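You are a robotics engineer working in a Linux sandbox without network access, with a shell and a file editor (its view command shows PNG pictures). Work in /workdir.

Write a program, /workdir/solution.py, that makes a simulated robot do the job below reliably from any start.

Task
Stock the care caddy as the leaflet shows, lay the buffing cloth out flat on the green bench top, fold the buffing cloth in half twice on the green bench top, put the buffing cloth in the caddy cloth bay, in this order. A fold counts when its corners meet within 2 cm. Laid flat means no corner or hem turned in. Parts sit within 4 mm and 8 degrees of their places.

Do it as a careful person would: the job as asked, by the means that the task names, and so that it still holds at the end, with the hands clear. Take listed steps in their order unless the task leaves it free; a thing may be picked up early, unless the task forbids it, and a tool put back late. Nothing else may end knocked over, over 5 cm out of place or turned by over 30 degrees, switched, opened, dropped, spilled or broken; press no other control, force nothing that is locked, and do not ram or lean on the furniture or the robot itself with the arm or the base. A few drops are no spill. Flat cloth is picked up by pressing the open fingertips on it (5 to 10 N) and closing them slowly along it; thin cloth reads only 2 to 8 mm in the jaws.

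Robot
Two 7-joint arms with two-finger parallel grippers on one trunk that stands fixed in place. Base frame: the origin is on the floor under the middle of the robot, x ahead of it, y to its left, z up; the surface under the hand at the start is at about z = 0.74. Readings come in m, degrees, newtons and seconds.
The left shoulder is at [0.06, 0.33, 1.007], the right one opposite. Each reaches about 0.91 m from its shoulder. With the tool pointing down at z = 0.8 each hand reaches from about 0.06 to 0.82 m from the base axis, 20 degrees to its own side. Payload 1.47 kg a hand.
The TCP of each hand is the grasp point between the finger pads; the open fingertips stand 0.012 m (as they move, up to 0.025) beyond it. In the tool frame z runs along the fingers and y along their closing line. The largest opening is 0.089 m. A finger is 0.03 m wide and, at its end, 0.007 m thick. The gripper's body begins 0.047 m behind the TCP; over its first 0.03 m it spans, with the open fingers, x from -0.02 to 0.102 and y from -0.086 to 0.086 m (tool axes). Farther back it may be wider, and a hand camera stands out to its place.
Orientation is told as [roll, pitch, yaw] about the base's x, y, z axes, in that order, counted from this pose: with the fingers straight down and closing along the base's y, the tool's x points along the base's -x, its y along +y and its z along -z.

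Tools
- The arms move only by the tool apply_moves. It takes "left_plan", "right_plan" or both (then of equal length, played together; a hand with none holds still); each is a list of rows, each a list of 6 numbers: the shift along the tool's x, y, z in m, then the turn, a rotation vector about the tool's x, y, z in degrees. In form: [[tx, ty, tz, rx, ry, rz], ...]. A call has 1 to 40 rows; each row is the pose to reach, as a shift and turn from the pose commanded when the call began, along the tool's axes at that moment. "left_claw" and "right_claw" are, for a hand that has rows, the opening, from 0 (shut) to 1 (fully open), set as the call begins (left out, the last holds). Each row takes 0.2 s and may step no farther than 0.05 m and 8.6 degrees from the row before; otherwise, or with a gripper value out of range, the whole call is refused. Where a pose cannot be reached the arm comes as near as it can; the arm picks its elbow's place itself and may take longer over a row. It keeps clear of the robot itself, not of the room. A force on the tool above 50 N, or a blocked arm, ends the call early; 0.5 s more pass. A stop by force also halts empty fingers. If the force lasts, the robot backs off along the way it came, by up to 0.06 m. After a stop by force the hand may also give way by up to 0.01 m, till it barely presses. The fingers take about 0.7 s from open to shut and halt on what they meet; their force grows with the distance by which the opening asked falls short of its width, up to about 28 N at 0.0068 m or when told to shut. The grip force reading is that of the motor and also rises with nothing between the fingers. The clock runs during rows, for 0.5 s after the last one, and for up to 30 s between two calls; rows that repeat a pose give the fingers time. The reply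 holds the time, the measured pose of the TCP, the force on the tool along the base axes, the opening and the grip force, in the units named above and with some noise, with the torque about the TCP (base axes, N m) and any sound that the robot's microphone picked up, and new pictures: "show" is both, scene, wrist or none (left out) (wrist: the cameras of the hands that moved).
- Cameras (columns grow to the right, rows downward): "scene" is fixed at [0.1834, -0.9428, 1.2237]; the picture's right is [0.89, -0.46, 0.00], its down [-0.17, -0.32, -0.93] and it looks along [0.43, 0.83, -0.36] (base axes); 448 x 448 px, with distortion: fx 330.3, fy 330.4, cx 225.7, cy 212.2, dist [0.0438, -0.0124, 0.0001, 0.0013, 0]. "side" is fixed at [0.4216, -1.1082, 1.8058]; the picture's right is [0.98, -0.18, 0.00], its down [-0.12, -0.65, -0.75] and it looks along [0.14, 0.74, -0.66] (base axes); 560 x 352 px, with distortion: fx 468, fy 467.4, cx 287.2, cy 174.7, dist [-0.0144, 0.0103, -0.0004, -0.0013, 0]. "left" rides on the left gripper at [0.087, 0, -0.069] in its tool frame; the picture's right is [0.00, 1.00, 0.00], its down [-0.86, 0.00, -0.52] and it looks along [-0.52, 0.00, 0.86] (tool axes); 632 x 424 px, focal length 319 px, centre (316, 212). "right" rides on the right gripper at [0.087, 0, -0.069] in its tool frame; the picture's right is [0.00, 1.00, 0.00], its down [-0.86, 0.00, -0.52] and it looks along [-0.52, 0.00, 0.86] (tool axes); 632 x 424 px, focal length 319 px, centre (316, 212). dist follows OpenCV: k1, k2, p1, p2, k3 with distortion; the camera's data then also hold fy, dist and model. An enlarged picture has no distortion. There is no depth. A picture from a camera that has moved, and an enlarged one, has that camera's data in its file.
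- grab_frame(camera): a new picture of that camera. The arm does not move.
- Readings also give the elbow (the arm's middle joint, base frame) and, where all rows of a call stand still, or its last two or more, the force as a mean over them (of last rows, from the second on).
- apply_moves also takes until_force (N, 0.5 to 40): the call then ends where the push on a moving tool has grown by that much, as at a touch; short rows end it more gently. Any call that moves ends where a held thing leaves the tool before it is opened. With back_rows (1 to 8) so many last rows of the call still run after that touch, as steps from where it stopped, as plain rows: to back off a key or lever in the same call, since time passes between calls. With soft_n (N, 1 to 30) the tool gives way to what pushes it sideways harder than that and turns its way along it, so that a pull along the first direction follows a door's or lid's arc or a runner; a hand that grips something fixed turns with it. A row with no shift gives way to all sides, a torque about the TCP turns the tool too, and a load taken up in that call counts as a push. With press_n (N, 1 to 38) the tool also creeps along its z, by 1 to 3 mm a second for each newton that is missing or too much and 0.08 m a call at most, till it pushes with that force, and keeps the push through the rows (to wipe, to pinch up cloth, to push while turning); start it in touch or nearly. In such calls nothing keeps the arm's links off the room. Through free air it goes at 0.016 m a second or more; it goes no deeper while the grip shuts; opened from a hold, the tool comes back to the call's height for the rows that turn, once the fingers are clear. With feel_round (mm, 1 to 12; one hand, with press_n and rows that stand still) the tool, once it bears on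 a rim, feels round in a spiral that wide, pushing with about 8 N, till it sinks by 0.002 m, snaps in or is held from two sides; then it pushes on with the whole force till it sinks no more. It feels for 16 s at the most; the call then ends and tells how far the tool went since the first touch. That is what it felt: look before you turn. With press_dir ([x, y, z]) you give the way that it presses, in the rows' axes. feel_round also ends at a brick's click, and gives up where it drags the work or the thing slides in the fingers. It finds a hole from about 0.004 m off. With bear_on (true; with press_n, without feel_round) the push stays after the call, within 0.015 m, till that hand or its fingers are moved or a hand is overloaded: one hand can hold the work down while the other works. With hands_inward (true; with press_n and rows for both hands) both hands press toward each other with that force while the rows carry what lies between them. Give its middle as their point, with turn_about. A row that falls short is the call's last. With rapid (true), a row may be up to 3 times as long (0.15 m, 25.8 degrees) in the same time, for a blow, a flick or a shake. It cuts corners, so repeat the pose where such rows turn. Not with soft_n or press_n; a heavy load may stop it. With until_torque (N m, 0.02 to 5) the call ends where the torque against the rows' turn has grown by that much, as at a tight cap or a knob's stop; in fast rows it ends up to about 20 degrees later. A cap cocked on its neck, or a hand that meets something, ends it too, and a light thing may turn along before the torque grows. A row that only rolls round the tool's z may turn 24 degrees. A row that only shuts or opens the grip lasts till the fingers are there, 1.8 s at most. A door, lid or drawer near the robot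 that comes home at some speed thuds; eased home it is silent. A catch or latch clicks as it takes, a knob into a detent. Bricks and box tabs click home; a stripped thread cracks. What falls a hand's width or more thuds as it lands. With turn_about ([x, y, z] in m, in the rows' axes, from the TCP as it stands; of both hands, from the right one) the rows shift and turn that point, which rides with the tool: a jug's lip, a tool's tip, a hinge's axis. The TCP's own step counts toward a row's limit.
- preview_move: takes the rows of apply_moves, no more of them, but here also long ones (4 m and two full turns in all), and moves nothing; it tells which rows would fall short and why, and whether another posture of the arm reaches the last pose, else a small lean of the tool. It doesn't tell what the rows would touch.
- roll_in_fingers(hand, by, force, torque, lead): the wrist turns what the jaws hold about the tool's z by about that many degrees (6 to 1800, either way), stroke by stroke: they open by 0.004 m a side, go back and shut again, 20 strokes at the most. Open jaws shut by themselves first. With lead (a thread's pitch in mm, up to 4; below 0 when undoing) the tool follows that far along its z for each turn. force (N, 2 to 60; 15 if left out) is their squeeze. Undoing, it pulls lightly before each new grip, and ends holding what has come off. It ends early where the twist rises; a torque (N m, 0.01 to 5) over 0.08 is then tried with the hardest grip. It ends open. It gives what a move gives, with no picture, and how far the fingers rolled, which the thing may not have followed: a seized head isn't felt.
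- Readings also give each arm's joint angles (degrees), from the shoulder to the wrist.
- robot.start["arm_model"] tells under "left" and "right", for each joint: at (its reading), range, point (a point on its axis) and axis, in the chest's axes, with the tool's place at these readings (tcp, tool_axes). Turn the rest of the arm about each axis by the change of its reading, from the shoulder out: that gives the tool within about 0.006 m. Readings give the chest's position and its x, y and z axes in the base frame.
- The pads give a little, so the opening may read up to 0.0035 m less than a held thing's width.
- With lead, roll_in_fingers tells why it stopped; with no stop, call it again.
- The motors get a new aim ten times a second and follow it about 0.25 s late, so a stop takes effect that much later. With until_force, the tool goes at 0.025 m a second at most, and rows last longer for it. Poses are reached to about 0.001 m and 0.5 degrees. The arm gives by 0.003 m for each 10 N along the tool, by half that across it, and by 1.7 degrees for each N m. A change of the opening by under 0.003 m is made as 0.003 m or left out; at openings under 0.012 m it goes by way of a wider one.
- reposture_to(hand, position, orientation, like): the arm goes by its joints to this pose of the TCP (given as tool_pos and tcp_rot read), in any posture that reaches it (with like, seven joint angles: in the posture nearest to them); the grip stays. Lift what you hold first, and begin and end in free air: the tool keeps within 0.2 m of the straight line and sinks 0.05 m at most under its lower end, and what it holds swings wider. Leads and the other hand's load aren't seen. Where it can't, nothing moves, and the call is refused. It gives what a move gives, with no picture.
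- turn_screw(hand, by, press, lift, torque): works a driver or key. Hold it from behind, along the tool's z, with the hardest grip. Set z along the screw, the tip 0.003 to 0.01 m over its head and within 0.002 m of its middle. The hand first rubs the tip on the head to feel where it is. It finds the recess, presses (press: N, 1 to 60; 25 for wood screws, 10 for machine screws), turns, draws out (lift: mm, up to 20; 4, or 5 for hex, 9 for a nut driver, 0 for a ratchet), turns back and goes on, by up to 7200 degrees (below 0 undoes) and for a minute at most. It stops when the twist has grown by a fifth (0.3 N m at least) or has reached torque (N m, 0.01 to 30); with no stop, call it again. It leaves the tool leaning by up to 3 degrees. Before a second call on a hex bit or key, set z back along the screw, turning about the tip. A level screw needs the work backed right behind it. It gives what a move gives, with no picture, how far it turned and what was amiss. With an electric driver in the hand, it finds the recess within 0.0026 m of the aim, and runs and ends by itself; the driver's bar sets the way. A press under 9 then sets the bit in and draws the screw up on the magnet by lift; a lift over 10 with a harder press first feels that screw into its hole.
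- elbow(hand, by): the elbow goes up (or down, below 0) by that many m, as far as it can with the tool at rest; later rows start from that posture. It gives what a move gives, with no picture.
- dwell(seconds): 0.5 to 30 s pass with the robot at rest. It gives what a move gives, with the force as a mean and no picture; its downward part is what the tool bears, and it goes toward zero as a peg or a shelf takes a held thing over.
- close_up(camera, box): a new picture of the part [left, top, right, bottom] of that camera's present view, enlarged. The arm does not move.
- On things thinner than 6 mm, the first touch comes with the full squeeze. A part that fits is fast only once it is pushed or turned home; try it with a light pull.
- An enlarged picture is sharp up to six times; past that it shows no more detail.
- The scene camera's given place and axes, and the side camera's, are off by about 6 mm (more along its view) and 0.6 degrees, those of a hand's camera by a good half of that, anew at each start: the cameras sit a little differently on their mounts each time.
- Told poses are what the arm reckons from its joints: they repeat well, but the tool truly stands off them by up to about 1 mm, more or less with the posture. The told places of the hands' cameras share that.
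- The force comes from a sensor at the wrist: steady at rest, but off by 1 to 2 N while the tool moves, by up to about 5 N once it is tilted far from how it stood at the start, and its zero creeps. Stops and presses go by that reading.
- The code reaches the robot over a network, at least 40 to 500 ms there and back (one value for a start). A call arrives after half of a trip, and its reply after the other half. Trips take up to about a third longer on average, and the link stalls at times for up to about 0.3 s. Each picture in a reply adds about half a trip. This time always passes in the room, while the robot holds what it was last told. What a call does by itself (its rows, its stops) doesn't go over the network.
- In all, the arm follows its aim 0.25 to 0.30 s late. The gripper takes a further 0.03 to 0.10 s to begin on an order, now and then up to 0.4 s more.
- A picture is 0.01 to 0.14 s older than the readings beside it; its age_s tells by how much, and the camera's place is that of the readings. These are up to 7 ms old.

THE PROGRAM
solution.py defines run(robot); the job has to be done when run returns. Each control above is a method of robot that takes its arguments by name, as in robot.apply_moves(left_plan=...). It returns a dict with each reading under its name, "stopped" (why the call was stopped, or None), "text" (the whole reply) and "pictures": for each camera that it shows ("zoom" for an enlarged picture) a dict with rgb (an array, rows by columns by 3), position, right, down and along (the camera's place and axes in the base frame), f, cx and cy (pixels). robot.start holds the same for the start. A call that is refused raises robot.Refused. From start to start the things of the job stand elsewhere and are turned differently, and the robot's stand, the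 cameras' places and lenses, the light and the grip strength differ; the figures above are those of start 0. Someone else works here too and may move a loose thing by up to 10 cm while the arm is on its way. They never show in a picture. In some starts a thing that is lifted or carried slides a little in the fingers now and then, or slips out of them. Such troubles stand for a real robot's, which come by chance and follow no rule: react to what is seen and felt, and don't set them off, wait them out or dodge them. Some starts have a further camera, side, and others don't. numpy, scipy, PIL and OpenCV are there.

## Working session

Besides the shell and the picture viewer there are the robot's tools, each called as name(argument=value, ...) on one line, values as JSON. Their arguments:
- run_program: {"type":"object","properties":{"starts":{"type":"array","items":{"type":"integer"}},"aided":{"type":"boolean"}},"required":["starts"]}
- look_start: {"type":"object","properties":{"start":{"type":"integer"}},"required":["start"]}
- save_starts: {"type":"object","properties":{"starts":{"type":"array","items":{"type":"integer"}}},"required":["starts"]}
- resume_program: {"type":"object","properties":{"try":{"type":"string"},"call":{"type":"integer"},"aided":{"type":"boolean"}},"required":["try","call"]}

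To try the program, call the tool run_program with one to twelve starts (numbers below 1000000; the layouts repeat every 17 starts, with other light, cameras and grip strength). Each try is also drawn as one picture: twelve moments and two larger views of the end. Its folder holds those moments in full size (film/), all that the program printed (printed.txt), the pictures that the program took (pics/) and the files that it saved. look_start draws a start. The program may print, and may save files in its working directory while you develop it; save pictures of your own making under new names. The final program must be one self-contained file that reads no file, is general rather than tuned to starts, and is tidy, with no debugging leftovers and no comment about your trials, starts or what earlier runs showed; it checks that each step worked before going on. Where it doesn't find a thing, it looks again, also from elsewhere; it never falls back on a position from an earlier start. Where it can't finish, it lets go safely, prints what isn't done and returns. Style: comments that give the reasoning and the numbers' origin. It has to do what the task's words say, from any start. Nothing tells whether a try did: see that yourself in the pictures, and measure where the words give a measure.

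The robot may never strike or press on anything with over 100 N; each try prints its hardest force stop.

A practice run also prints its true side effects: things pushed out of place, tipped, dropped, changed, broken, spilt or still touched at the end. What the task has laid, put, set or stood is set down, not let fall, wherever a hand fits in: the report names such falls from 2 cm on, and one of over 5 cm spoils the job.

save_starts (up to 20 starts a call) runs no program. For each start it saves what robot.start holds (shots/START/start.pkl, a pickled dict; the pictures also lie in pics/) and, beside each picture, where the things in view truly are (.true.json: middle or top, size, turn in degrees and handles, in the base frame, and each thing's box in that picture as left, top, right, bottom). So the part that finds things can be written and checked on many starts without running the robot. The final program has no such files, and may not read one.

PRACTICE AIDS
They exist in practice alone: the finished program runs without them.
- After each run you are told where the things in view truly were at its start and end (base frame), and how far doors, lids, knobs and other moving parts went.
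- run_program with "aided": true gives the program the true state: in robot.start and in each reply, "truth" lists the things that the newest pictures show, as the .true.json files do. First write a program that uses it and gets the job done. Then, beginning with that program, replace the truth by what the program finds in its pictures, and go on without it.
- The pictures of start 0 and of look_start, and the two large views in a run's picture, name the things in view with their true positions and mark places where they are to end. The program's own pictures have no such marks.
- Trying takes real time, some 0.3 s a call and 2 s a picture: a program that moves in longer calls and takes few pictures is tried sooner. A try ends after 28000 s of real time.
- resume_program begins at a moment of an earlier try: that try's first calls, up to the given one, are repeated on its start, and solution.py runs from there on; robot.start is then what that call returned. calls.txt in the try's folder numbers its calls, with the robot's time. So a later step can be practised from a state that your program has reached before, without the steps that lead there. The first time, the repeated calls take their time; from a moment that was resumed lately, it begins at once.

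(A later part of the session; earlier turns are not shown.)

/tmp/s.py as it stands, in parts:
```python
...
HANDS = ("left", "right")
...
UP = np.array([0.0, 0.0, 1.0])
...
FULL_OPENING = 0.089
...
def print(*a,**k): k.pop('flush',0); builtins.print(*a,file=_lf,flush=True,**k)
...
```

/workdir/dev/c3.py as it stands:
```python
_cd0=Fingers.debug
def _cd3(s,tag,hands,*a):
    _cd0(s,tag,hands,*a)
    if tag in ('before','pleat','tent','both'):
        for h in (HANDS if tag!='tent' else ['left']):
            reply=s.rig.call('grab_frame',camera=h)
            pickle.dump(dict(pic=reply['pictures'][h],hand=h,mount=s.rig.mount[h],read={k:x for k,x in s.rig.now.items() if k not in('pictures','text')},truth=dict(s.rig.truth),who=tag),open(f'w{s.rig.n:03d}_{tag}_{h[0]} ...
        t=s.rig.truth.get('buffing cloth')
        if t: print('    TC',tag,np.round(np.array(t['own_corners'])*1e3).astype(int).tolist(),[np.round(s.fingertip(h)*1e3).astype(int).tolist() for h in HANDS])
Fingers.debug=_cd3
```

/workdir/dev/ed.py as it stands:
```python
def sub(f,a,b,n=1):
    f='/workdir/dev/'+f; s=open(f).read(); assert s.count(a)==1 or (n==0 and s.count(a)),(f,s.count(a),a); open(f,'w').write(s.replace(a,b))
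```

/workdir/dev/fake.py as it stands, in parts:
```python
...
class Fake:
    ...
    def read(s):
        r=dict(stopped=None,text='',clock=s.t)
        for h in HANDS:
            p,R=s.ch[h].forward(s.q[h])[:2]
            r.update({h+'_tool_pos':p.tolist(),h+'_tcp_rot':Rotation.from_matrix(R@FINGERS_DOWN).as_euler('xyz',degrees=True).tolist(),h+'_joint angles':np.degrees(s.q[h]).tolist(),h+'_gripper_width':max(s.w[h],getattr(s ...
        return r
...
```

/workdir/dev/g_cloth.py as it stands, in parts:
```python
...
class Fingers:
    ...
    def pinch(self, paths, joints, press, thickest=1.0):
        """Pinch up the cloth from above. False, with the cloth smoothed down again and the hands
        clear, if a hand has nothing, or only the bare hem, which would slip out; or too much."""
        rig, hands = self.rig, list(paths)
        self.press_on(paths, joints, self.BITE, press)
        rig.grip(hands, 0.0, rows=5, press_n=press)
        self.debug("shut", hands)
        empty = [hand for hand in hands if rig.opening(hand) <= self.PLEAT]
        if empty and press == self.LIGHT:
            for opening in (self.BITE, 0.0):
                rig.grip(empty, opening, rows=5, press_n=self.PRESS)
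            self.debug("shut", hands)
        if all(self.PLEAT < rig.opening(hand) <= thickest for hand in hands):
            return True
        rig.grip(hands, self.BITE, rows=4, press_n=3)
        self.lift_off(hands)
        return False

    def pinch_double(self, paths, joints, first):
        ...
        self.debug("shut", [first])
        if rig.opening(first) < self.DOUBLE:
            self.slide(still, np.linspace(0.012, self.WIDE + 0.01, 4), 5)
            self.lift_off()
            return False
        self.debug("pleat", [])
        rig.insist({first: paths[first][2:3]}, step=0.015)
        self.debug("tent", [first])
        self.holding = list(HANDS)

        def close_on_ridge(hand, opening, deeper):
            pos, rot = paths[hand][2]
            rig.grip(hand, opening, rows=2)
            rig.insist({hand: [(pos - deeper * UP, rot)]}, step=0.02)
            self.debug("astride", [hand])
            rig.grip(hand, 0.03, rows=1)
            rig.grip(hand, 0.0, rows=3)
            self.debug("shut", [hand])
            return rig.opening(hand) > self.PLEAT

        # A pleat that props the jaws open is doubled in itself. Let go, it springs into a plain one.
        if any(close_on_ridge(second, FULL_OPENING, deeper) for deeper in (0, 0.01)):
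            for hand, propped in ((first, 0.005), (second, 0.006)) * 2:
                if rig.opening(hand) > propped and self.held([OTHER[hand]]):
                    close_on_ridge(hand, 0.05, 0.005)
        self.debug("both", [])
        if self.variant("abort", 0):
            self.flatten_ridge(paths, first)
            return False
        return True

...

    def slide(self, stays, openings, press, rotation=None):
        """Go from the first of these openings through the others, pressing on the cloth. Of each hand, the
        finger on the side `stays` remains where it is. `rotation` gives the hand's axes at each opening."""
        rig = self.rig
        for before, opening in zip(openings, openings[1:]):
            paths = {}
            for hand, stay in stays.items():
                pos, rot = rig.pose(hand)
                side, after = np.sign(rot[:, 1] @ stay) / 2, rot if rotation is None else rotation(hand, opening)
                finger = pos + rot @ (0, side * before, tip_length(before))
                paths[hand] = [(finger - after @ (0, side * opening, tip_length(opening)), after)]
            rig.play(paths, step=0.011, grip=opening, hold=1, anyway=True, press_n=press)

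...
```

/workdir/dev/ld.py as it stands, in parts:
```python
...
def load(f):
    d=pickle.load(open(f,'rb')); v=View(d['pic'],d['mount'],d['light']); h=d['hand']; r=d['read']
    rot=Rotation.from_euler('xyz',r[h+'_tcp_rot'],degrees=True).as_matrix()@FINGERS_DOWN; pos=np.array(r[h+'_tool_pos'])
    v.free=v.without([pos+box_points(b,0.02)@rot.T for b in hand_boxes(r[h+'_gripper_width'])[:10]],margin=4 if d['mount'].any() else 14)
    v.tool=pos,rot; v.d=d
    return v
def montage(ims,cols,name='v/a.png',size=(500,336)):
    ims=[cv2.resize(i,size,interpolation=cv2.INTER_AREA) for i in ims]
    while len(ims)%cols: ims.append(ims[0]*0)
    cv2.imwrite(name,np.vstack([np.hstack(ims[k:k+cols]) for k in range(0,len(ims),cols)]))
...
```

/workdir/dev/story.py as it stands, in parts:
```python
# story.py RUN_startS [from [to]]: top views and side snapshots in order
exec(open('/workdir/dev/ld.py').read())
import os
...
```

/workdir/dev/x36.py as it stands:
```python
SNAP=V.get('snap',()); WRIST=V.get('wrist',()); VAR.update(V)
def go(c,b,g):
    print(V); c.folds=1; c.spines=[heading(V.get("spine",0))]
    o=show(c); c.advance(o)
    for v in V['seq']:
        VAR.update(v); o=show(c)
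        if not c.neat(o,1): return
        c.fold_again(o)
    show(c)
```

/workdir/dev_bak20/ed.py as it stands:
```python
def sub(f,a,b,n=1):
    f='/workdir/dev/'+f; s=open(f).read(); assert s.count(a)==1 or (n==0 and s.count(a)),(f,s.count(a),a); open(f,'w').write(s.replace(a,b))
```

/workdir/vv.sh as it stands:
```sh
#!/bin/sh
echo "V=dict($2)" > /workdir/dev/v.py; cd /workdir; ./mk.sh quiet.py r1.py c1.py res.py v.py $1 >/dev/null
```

```bash
cd /workdir; d=$(ls -dt runs/*_start75 | head -1); cut -c1-260 $d/log.txt; N=330 python3 dev/story.py $(basename $d); cp v/a.png v/b.png; cat > dev/t_w.py <<'E'
exec(open('/workdir/dev/ld.py').read())
import os
ims=[]
for f in sum((sorted(glob.glob(p)) for p in sys.argv[1:]),[]):
    im=np.ascontiguousarray(pickle.load(open(f,'rb'))['pic']['rgb'][:,:,::-1]); cv2.putText(im,f.split('start')[1][:-4],(4,20),0,0.7,(255,255,255),2); ims.append(im)
montage(ims,4,size=(474,318))
E
python3 dev/t_w.py "$d/w*.pkl"
```

```text
go 15:08:35
{'snap': ('both', 'lowered'), 'seq': [{'abort': 1}, {'abort': 0}]}
#4 t=433 LOOK folds=1 open=0.51 whole=True bay=0 neat=1 sides [149, 299, 149, 295] stray 6 mid [400, 259] truth [[329, 113, 746], [332, 108, 741], [329, 403, 741], [329, 406, 749]] 0.5 0.755 apart 9
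#4 t=433 shift [58, 2, 0] [-91]
#14 t=456 LOOK folds=1 open=0.51 whole=True bay=0 neat=1 sides [298, 148, 296, 149] stray 5 mid [459, 264] truth [[310, 330, 746], [305, 327, 741], [598, 339, 741], [602, 340, 749]] 0.5 0.752 apart 9
#14 t=456 again [-3, 20]
#20 t=469 before
    TC before [[310, 330, 746], [305, 327, 741], [598, 339, 741], [602, 340, 749]] [[456, 274, 778], [460, 208, 761]]
#27 t=477 ridge r[462, 216, 744] yaw93 ln21 sw-2 F[-1.6, -0.8, 13.6] w34.6
#30 t=487 shut r[461, 211, 745] yaw93 ln21 sw-2 F[0.9, 0.9, 5.0] w4.2
#30 t=487 pleat
    TC pleat [[316, 309, 746], [312, 306, 741], [598, 312, 741], [601, 311, 749]] [[456, 274, 779], [461, 211, 745]]
#33 t=489 tent r[459, 206, 794] yaw93 ln20 sw-1 F[0.4, -0.3, -0.4] w4.2
    TC tent [[328, 296, 746], [324, 293, 741], [583, 296, 741], [586, 295, 749]] [[456, 274, 778], [459, 206, 794]]
#36 t=491 astride l[457, 274, 763] yaw273 ln30 sw-31 F[-0.1, -0.1, 0.1] w88.9
#38 t=502 shut l[457, 274, 763] yaw273 ln30 sw-31 F[-0.2, -0.4, 0.3] w4.2
#38 t=502 both
    TC both [[369, 320, 747], [366, 319, 741], [574, 299, 741], [570, 300, 748]] [[457, 274, 763], [459, 206, 794]]
#43 t=505 lowered r[460, 207, 758] yaw93 ln20 sw-1 F[0.1, 0.9, 1.5] w4.2
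#58 t=526 LOOK folds=1 open=0.42 whole=True bay=0 neat=0 sides [147, 268, 143, 238] stray 6 mid [476, 257] truth [[358, 337, 746], [356, 336, 741], [593, 330, 741], [589, 331, 748]] 0.43 0.779 apart 8
rt 131 94.5 15:10:46
5
```

View /workdir/v/b.png

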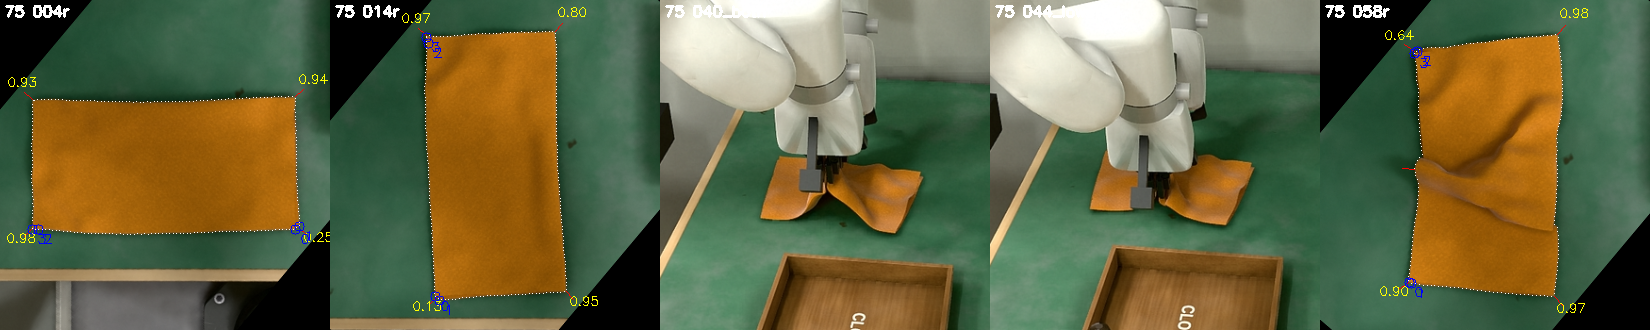

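View /workdir/v/a.png

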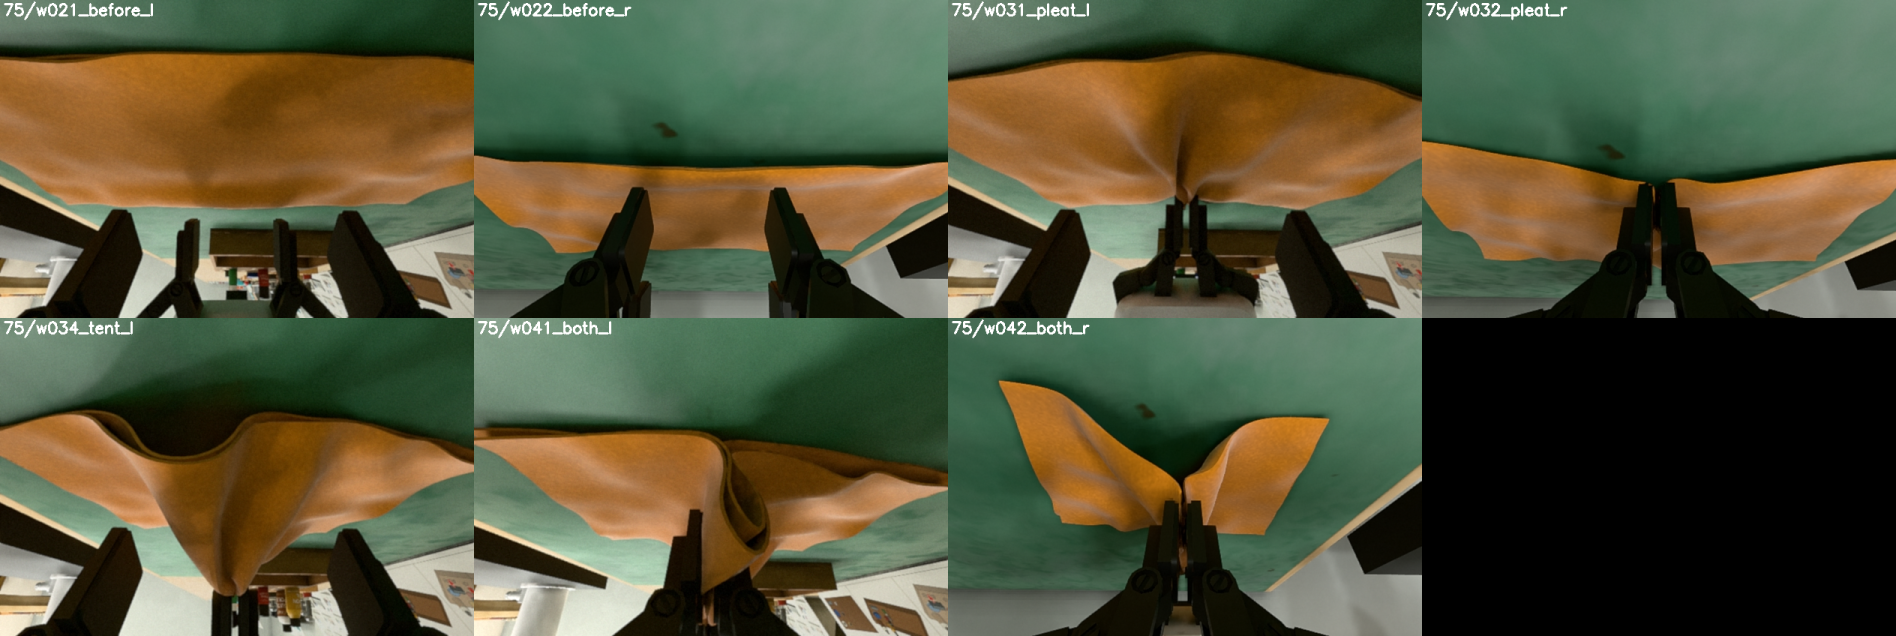

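```bash
cd /workdir/dev && python3 - <<'E'
exec(open('/workdir/dev/ed.py').read())
s=open('g_cloth.py').read()
a=s.index('        if self.variant("abort", 0):'); b=s.index('    def slide(self')
s=s[:a]+'        return True\n\n'+s[b:]
open('g_cloth.py','w').write(s)
sub('g_cloth.py','''        self.holding = list(HANDS)

        def close_on''','''        self.holding, narrow = list(HANDS), self.variant("herd", 0.05)
        # The ridge tends to veer off the middle line. Set down on its flanks, the open fingers herd it back.
        rig.go(second, paths[second][2][0] - 0.04 * UP, paths[second][2][1], step=0.005, until_force=2, anyway=True)
        self.debug("flanks", [second])
        self.slide({second: np.zeros(3)}, np.linspace(FULL_OPENING, narrow, 4), self.variant("herdn", 3))
        self.debug("herded", [second])

        def close_on''')
sub('g_cloth.py','close_on_ridge(second, FULL_OPENING, deeper)','close_on_ridge(second, narrow, deeper)')
sub('c3.py',"('before','pleat','tent','both')","('tent','flanks','herded','both')")
sub('c3.py',"(HANDS if tag!='tent' else ['left'])","(HANDS if tag=='both' else ['left'])")
E
cd .. && ./vv.sh "x36.py c3.py" "seq=[dict()]"
```

```text
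(no output)
```

resume_program(try="103_start75", call=243, aided=true)

```text
start 75: the program ran to its end; ended at 518 s after 54 calls; force stops 0; side effects: none; picture: runs/138_start75/film.png
truly, at the start (base frame, m): guitar polish bottle middle [0.365, -0.163, 0.796], turned -120.0 degrees; lemon oil bottle middle [0.333, -0.273, 0.789], turned 77.0 degrees; fret paste tin middle [0.32, 0.146, 0.753], turned -50.0 degrees; string cleaner stick middle [0.285, -0.28, 0.78], turned -107.0 degrees; fret eraser middle [0.343, -0.029, 0.754], turned 161.0 degrees; dusting brush middle [0.342, 0.026, 0.79], turned -79.0 degrees; buffing cloth middle [0.458, 0.246, 0.763], its own corners [[0.409, 0.25, 0.741], [0.428, 0.142, 0.741], [0.392, 0.236, 0.796], [0.547, 0.356, 0.741]], 23% lying open; green bench top top [0.678, 0.135, 0.74], turned 90.0 degrees; caddy cloth bay top [0.532, -0.036, 0.746], turned 90.0 degrees; care caddy middle [0.532, -0.102, 0.757], turned -90.0 degrees; care kit leaflet middle [0.841, -0.05, 0.873], turned -89.0 degrees
truly, at the end (base frame, m): guitar polish bottle middle [0.598, -0.23, 0.804], turned -121.0 degrees; lemon oil bottle middle [0.598, -0.162, 0.797], turned 136.0 degrees; fret paste tin middle [0.531, -0.231, 0.775], turned 43.0 degrees; string cleaner stick middle [0.536, -0.161, 0.788], turned 173.0 degrees; fret eraser middle [0.467, -0.229, 0.774], turned 90.0 degrees; dusting brush middle [0.473, -0.16, 0.798], turned -80.0 degrees; buffing cloth middle [0.429, 0.207, 0.744], its own corners [[0.367, 0.284, 0.748], [0.359, 0.278, 0.746], [0.365, 0.278, 0.744], [0.367, 0.278, 0.741]], 26% lying open; green bench top top [0.678, 0.135, 0.74], turned 90.0 degrees; caddy cloth bay top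 [0.532, -0.036, 0.746], turned 90.0 degrees
```

```bash
cd /workdir; d=$(ls -dt runs/*_start75 | head -1); cut -c1-260 $d/log.txt | tail -n +6; python3 dev/t_w.py "$d/w*.pkl" "$d/p*r.pkl"
```

```text
#14 t=454 again [-2, 20]
#20 t=468 before
#25 t=476 ridge r[460, 216, 743] yaw92 ln21 sw-2 F[-1.4, -0.8, 13.3] w37.6
#28 t=481 shut r[459, 211, 746] yaw92 ln21 sw-2 F[0.1, 1.2, 6.3] w4.2
#28 t=481 pleat
#29 t=483 tent r[458, 204, 793] yaw92 ln19 sw-0 F[0.2, -0.2, -0.6] w4.2
    TC tent [[343, 311, 746], [339, 308, 741], [576, 305, 741], [579, 305, 749]] [[457, 273, 779], [458, 204, 793]]
#31 t=486 flanks l[456, 274, 738] yaw272 ln30 sw-33 F[0.1, 0.0, 1.5] w88.9
    TC flanks [[344, 311, 746], [340, 308, 741], [576, 305, 741], [579, 304, 749]] [[456, 274, 738], [459, 204, 793]]
#35 t=489 herded l[457, 278, 748] yaw272 ln30 sw-32 F[-0.3, -0.4, 5.0] w48.6
    TC herded [[367, 319, 746], [364, 317, 741], [557, 309, 741], [559, 310, 749]] [[457, 278, 748], [458, 204, 793]]
#38 t=491 astride l[456, 273, 760] yaw272 ln30 sw-30 F[0.0, 0.3, -0.3] w48.3
#40 t=494 shut l[456, 273, 761] yaw272 ln30 sw-30 F[-0.3, 0.0, 1.1] w3.0
#40 t=494 both
    TC both [[365, 318, 746], [363, 315, 741], [544, 316, 741], [538, 319, 745]] [[456, 273, 761], [458, 204, 793]]
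#44 t=501 laid l[443, 219, 772] yaw270 ln20 sw-42 F[-0.1, 0.3, -0.3] w3.0 r[443, 154, 772] yaw90 ln20 sw1 F[0.5, -0.2, 0.1] w4.2
#54 t=518 LOOK folds=2 open=0.25 whole=True bay=0 neat=1 sides [151, 146, 143, 153] stray 4 mid [431, 205] truth [[367, 284, 748], [359, 278, 746], [365, 278, 744], [367, 278, 741]] 0.26 0.753 apart 10
rt 143 86.10000000000002 15:14:07
```

View /workdir/v/a.png

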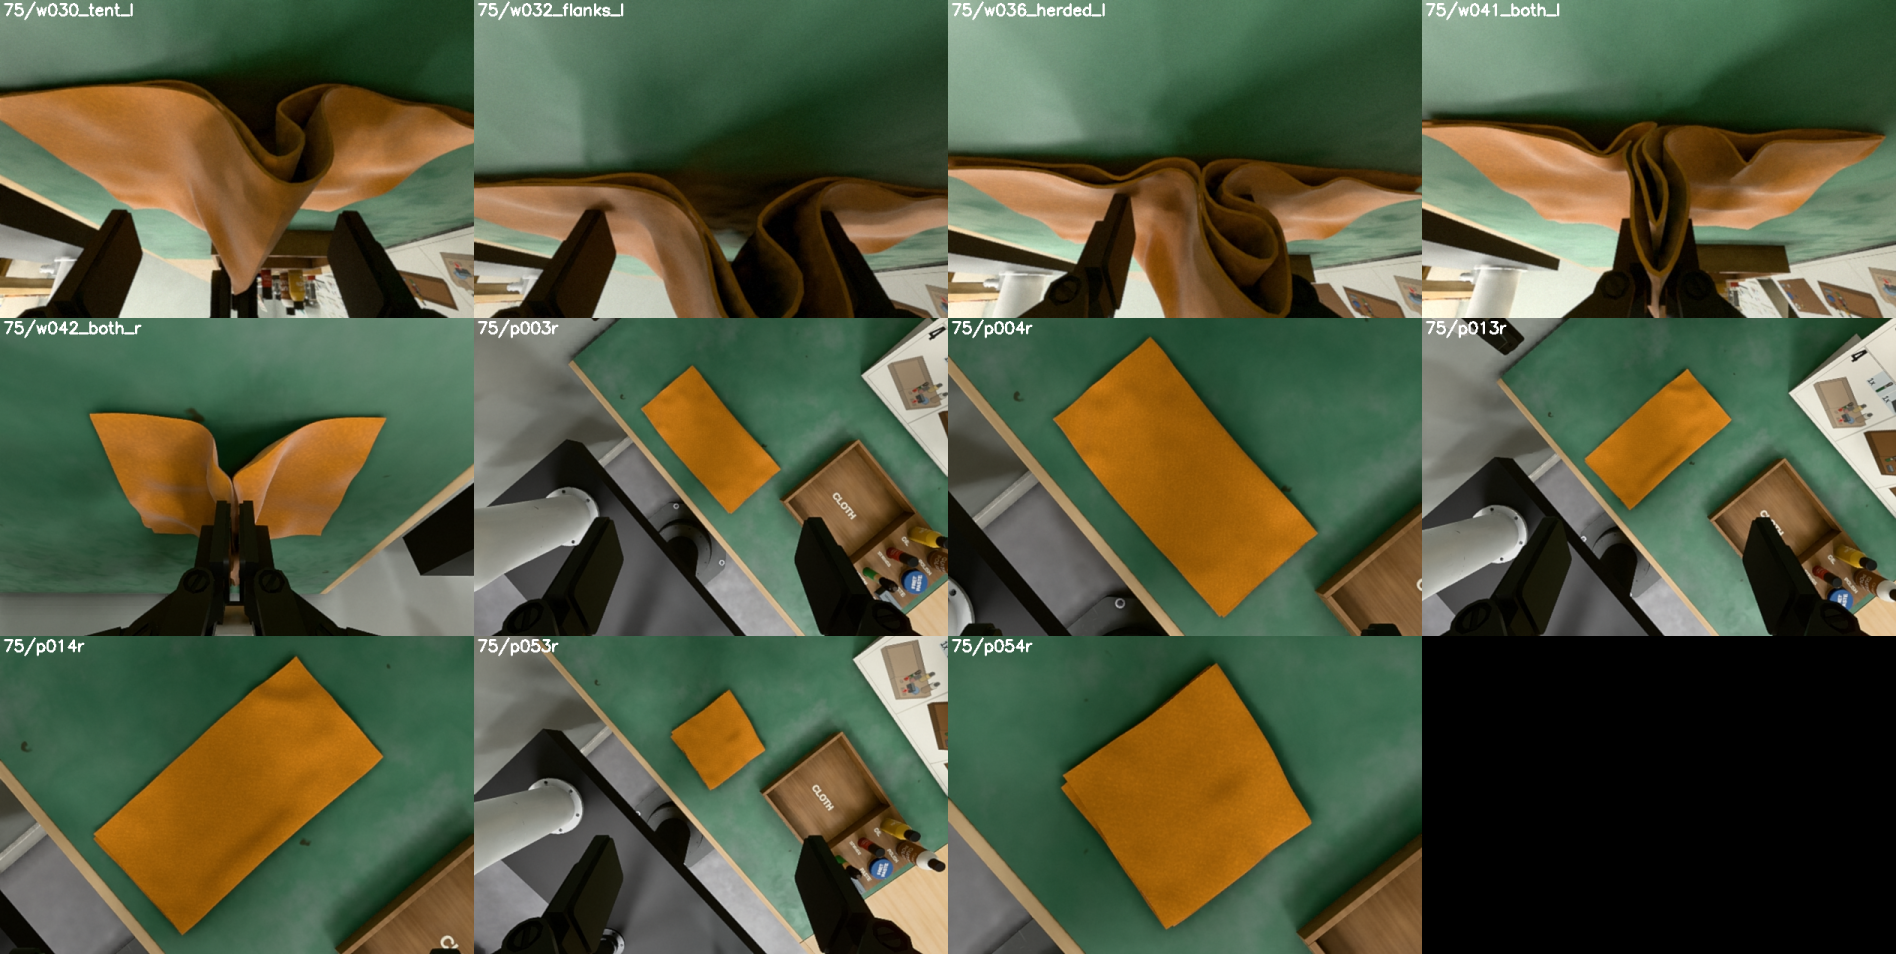

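```bash
cd /workdir/dev && grep -n "main" c_find.py; sed -n '/^def leaflet_steps/,/^class /p' c_find.py | head -60; sed -n '/def insist/,$p' a_motion.py; grep -n "polish" ../runs/123_start128/log.txt | head -20; cat t_plan.py
```

```text
268:        self.main = next(iter(self.spots))
284:        paints are in their places and the main one stops at the outline.
302:        spill = seen * view.sample(view.paint(self.main), pixels) + 0.4 * (1 - seen)
415:        blot = cv2.dilate(view.paint(shape.main) * mask, np.ones((7, 7)))
416:        middle = shape.spots[shape.main][0].mean(0)
def leaflet_steps():
    """The parts, in the leaflet's three steps. Each stands upright in the pocket with its name."""
    polish = Part("polish", "guitar polish bottle", 0.026, 0.050, [
        (0, 0, "white"), (0, 18.4, "white"), (1, 19, "white"), (20, 19, None), (80, 19, "white"),
        (84, 19, "white"), (91, 16, "white"), (96.3, 10.5, "black"), (111, 10.5, "black"),
        (112, 9.5, "black"), (112, 0, None)])
    oil = Part("oil", "lemon oil bottle", 0.026, 0.042, [
        (0, 0, "yellow"), (0, 14.6, "yellow"), (1, 15, "yellow"), (70, 15, "yellow"),
        (82, 10.5, "black"), (97, 10.5, "black"), (98, 9.5, "black"), (98, 0, None)])
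    tin = Part("paste", "fret paste tin", 0.012, 0.014, [
        (0, 0, "metal"), (0, 23.5, "metal"), (15, 23.5, "blue"), (15.1, 24, "blue"), (26, 24, "blue"),
        (26, 17, None), (26, 0, None)])
    stick = Part("strings", "string cleaner stick", 0.026, 0.038, [
        (0, 0, "red"), (0, 10.3, "red"), (1, 10.8, "red"), (58, 10.8, "black"), (79.3, 11, "black"),
        (81, 9, "black"), (81, 0, None)])
    eraser = Part("eraser", "fret eraser", 0.014, 0.016, [
        (0, 0, "grey"), (0, 0.3, "grey"), (0.8, 1, "grey"), (27.2, 1, "grey"), (28, 0.3, "grey"),
        (28, 0, None)], core=(0.009, 0.024))
    brush = Part("brush", "dusting brush", 0.026, 0.033, [
        (0, 0, "emerald"), (0, 8.6, "emerald"), (1, 9, "emerald"), (58, 8.8, "metal"), (70, 8.4, "black"),
        (89, 10.8, "black"), (96, 8.4, "black"), (100, 4, "black"), (100, 0, None)])
    return [[polish, oil], [tin, stick], [eraser, brush]]
    def insist(self, *choices, **options):
        """A short move that has to be made: the first of these paths that is clear, or else is harmless."""
        tests = (lambda paths: self.way(paths, lenient=True)[0], self.prepare, self.harmless)
        return self.play(next((paths for test in tests for paths in choices if test(paths)), choices[0]), anyway=True, **options)
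5:#18 polish up=True yaw180 p0 sure=0.70 low [ 0.2 -0.1  0. ] 0.77 
7:#66 polish up=False yaw180 p55 sure=0.58 low [-3.7 11.   2.6] 0.12 
8:#74 polish up=False yaw180 p55 sure=0.58 low [-1.4  1.6  1. ] 0.08 
9:     shift polish 180 70 0.046 [340.1 110.  770.1]
10:#115 polish up=False yaw180 p55 sure=0.44 low [-4.7  7.1  3.3] 0.21 
11:#123 polish up=False yaw180 p55 sure=0.44 low [-3.9  7.   2.7] 0.27 
12:     shift polish 180 70 0.064 [339.8 110.  770.1]
13:#164 polish up=False yaw180 p55 sure=0.45 low [-4.8  5.7  3.4] 0.19 
14:#171 polish up=False yaw180 p55 sure=0.45 low [-3.1  5.3  2.2] 0.18 
15:     shift polish 180 70 0.064 [339.8 110.  770.1]
17:     shift polish 180 70 0.064 [ 345.9 -187.5  770.1]
18:#243 polish up=False yaw180 p55 sure=0.46 low [-4.3  1.7  3. ] 0.09 
19:#251 polish up=False yaw180 p55 sure=0.46 low [ 3.  11.6 -2.1] 0.08 
20:     shift polish 180 70 0.055 [340.1 110.  770.1]
21:     shift polish 180 70 0.064 [ 345.9 -187.5  770.1]
22:     shift polish 180 70 0.064 [ 345.9 -187.5  770.1]
29:<run_path>.Failed: the guitar polish bottle is not in its pocket
115:rt 2120 1604.8 ['polish', 'oil', 'paste', 'strings', 'eraser', 'brush']
import os
exec(open('/workdir/dev/fake.py').read())
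VAR=eval(os.environ.get("VAR","{'left':2}")); Cloth.variant=lambda s,k,d:VAR.get(k,d)
def dbg(s,tag,hands,*a):
    if tag in('chose','fold','away','wipe','again','trail','join','shift'): print(' ',tag,*[(np.array(x)*1e3).round().astype(int).tolist() for x in (a if tag=='wipe' else a[-1:])],end='')
    if tag=='felt': print(' FELT',end='')
    if tag=='stretched': print(' span%.2f'%(s.rig.pose('left')[0][1]-s.rig.pose('right')[0][1]),end='')
    if tag in('shut','scoop','laid','trailed'): print('  ',*[f"{h[0]}:yaw{bearing(-s.rig.pose(h)[1][:,0])%360:.0f} ln{np.degrees(np.arccos(-s.rig.pose(h)[1][2,2])):.0f} sw{np.degrees(Chain.swivel(s.rig.chain[h].forward(s.rig.joints()[h])[2])):.0f}" for h in hands],end='')
Cloth.debug=dbg
def mk(poly,only=None):
    c=np.mean(poly,0); R=attitude(180); v=View(dict(rgb=np.full((600,600,3),100,np.uint8),f=500,cx=300,cy=300,position=at(c,1.24),right=[0,-1,0],down=[-1,0,0],along=[0,0,-1]))
    px=np.zeros((600,600),np.uint8); cv2.fillPoly(px,[v.project(np.array([at(p,BENCH) for p in poly])).round().astype(np.int32)],1)
    o=Outline(v,px,v.free,BENCH+0.002); T=o.tips()
    if only is not None:
        T=[t for t in T if min(np.linalg.norm(t.point-poly[i]) for i in only)<0.02]
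        for t in T: t.merit=0.9
    o.tips=lambda:T; return o
Bench.recheck_caddy=lambda s,v:True; hand_view0=hand_view
def hand_view(rig,hand,reply=None): return hand_view0(rig,hand,reply) if reply else hand_view0(rig,hand,rig.robot.start)
W=os.environ.get('W','dlwf')
for n in map(int,sys.argv[1:]):
    r,b,g=setup(n); c=Cloth(b); print('\nstart',n,round(c.front,3),round(c.right,3),b.leaflet,end='')
    def look():
        h=c.hover(c.spot); P=g.pose(h); print(' view',h[0],(P[0]+P[1]@CAMERA_AT-c.spot)[:2].round(2),end='')
    def step(name,f,w=0.003):
        t=time.time(); t1=r.t; k=r.rep; print('\n ',name,end=''); r.least=w
        try: look(); x=f()
        except Failed as e: import traceback; print(' FAILED',e,[f.name for f in traceback.extract_tb(e.__traceback__)][2:],end=''); c.holding=[]
        else: print(' ->',x,end='')
        print(f' cpu{time.time()-t:.1f} sim{r.t-t1:.0f} rep{r.rep-k}',end='')
    h=at(r.T['buffing cloth']['centre'],BENCH); m=c.middle; S=SIDE/2
    H=[h+(0.03,0.12,0),h+(-0.06,0.02,0),h+(-0.02,-0.1,0),h+(0.06,-0.02,0)]
    if 'd' in W:
        for k,sd in ((0,1),(1,-1),(2,1),(3,-1),('bay',1)):
            bay=b.caddy.point(Caddy.BAY,BENCH)
            step('draw',lambda:c.draw_out(mk(H,[k]) if k!='bay' else mk([bay+0.07*np.array(v) for v in ((1,1,0),(1,-1,0),(-1,-1,0),(-1,1,0))],[2])))
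            if not c.holding: continue
            hd=at(c.fingertip('left'),BENCH); u=c.way; t=hd-0.35*u; v=np.cross(UP,u)*sd; B=hd-0.2*u+0.07*v; t=t+(k==2)*0.07*u+0.02*v
            D=[hd,B,t,t+0.15*u-0.05*v]
            step('tail',lambda:c.take_second(mk(D,[2])))
            if c.holding==['right']:
                p=at(c.fingertip('right'),BENCH); A=p+((-0.2,0.17,0),(-0.25,0.09,0))[k==2]
                step('apex',lambda:c.take_second(mk([p+(0.02,-0.03,0),p+(0.02,0.35,0),A],[2])))
            print(' holding',c.holding,end=''); c.set_down()
    C=[m+(-S,S,0),m+(-S,-S,0),m+(S,-S,0),m+(S,S,0)]
    for nm,only in (('near',(0,1)),('far',(2,3)))*('l' in W): step(nm,lambda:c.lay_out(mk(C,only)))
    def rect(t,w,a,b): u=np.cross(w,UP); return [t+i*a/2*w+j*b/2*u for i,j in ((1,1),(1,-1),(-1,-1),(-1,1))]
    def wp(fl):
        o=mk(C); o.flaps=lambda:fl; c.wiped=[]; return c.wipe(o)
    def sh(o): c.shifts=0; return c.shift(o,0.022)
    if 's' in W:
        for d,a in (((-0.07,0,0),0),((0.08,0.04,0),10),((0,-0.04,0),-20),((0.05,0.1,0),30)): step('shift',lambda:sh(mk(rect(m+d,heading(a),SIDE,SIDE))))
    if 'w' in W:
        step('wipefar',lambda:wp([(m+(S-0.08,s*(S-0.04),0),0) for s in (1,-1)]))
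        step('wipenear',lambda:wp([(m+(-S+0.06,s*(S-0.04),0),180) for s in (1,-1)]))
        for i in range(4): step('wipec%d'%i,lambda:wp([(m+0.72*(C[i]-m),bearing(C[i]-m))]))
    if 'f' in W:
      for a in eval(os.environ.get('A','[0]')):
        w=heading(a); c.folds=0; step('fold1',lambda:c.fold(mk(rect(m+(float(os.environ.get('DX',0)),0,0),w,SIDE,SIDE))))
        if c.folds==1:
            step('turn',lambda:sh(mk(rect(c.spot,heading(a/2),S,SIDE))))
            step('fold2',lambda:c.fold_again(mk(rect(m,heading(90+a/2),S,SIDE))),0.005)
        if c.folds==2:
            step('felt',lambda:c.stacked(mk(rect(c.spot,w,S,S))),0.0)
            step('bay',lambda:c.put_away(mk(rect(c.spot,w,S,S))),0.01)
            step('felt',lambda:c.stacked(mk(rect(c.spot,heading(np.degrees(b.caddy.pose[2])),S,S))),0.0)
```

```bash
cd /workdir && python3 - <<'E'
import json,glob,numpy as np
for n in range(17):
    T={}
    for f in glob.glob(f'shots/{n}/pics/*.true.json')+glob.glob(f'shots/{n}/*.true.json'):
        d=json.load(open(f)); d=d if isinstance(d,list) else d.get('things',d)
        for t in d: T[t['name']]=t
    if 'care caddy' not in T: print(n,list(T)[:3]); continue
    c=np.array(T['care caddy']['centre']); t=T['buffing cloth']; C=np.array(t['own_corners'])-c
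    print(n,(np.array(t['centre'])-c).round(2)[:2],C.min(0).round(2)[:2],C.max(0).round(2)[:2],t.get('size'))
E
grep -n "heap" dev/[a-h]_*.py; sed -n 1,30p runs/123_start128/log.txt | cut -c1-200
```

```text
0 [-0.   0.4] [-0.05  0.34] [0.04 0.53] None
1 [-0.06  0.4 ] [-0.13  0.3 ] [0.03 0.48] None
2 [-0.07  0.42] [-0.13  0.32] [0.01 0.53] None
3 [0.02 0.39] [-0.02  0.32] [0.1  0.49] None
4 [0.04 0.4 ] [-0.02  0.29] [0.06 0.55] None
5 [-0.05  0.35] [-0.11  0.26] [0.01 0.44] None
6 [0.01 0.41] [-0.03  0.33] [0.08 0.54] None
7 [-0.07  0.35] [-0.14  0.24] [0.02 0.46] None
8 [-0.05  0.42] [-0.09  0.35] [0.04 0.53] None
9 [0.02 0.36] [-0.03  0.26] [0.1  0.47] None
10 [-0.01  0.45] [-0.07  0.36] [0.05 0.54] None
11 [-0.    0.41] [-0.06  0.3 ] [0.05 0.52] None
12 [0.02 0.37] [-0.03  0.3 ] [0.07 0.49] None
13 [-0.03  0.38] [-0.07  0.31] [0.02 0.49] None
14 [-0.02  0.41] [-0.06  0.32] [-0.    0.54] None
15 [-0.01  0.39] [-0.06  0.3 ] [0.04 0.51] None
16 [0.   0.45] [-0.05  0.36] [0.1  0.54] None
dev/d_bench.py:16:        self.caddy = self.leaflet = self.front = self.heap = None
   WIDE 2 left [ 23.  -7.  -4. 108.  -0.  79. -11.] [-45. -13.  57. 107.  11.  81. -21.] [0.4805, 0.1868, 1.0706]
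   WIDE 3 left [-41. -12.  54. 107.  10.  80. -20.] [ 117.   25. -112.  106.   23.   84.  -30.] [0.4805, 0.1868, 1.0706]
   WIDE 4 right [ 82. -15. -58. 122. -14.  67. -30.] [ 19.  -8.  -0. 122.  -0.  66. -41.] [0.4691, -0.1906, 0.9852]
cad [ 532.2 -201.8   -0.3] 0.04 [] 0.2900000000000008 0.4730000000000001
#18 polish up=True yaw180 p0 sure=0.70 low [ 0.2 -0.1  0. ] 0.77 
   ! 28 heard: thud, thud
#66 polish up=False yaw180 p55 sure=0.58 low [-3.7 11.   2.6] 0.12 
#74 polish up=False yaw180 p55 sure=0.58 low [-1.4  1.6  1. ] 0.08 
     shift polish 180 70 0.046 [340.1 110.  770.1]
#115 polish up=False yaw180 p55 sure=0.44 low [-4.7  7.1  3.3] 0.21 
#123 polish up=False yaw180 p55 sure=0.44 low [-3.9  7.   2.7] 0.27 
     shift polish 180 70 0.064 [339.8 110.  770.1]
#164 polish up=False yaw180 p55 sure=0.45 low [-4.8  5.7  3.4] 0.19 
#171 polish up=False yaw180 p55 sure=0.45 low [-3.1  5.3  2.2] 0.18 
     shift polish 180 70 0.064 [339.8 110.  770.1]
   WIDE 191 right [ -3. -12.  -0. 126.   1.  58.  -4.] [ 62. -25. -58. 125. -24.  62.  16.] [0.5041, -0.3538, 1.0009]
     shift polish 180 70 0.064 [ 345.9 -187.5  770.1]
#243 polish up=False yaw180 p55 sure=0.46 low [-4.3  1.7  3. ] 0.09 
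#251 polish up=False yaw180 p55 sure=0.46 low [ 3.  11.6 -2.1] 0.08 
     shift polish 180 70 0.055 [340.1 110.  770.1]
     shift polish 180 70 0.064 [ 345.9 -187.5  770.1]
     shift polish 180 70 0.064 [ 345.9 -187.5  770.1]
Traceback (most recent call last):
  File "solution.py", line 3007, in run
    Stocker(b).stock()
    ~~~~~~~~~~~~~~~~^^
  File "solution.py", line 1492, in stock
    raise Failed(f"the {part.name} is not in its pocket")
<run_path>.Failed: the guitar polish bottle is not in its pocket
```

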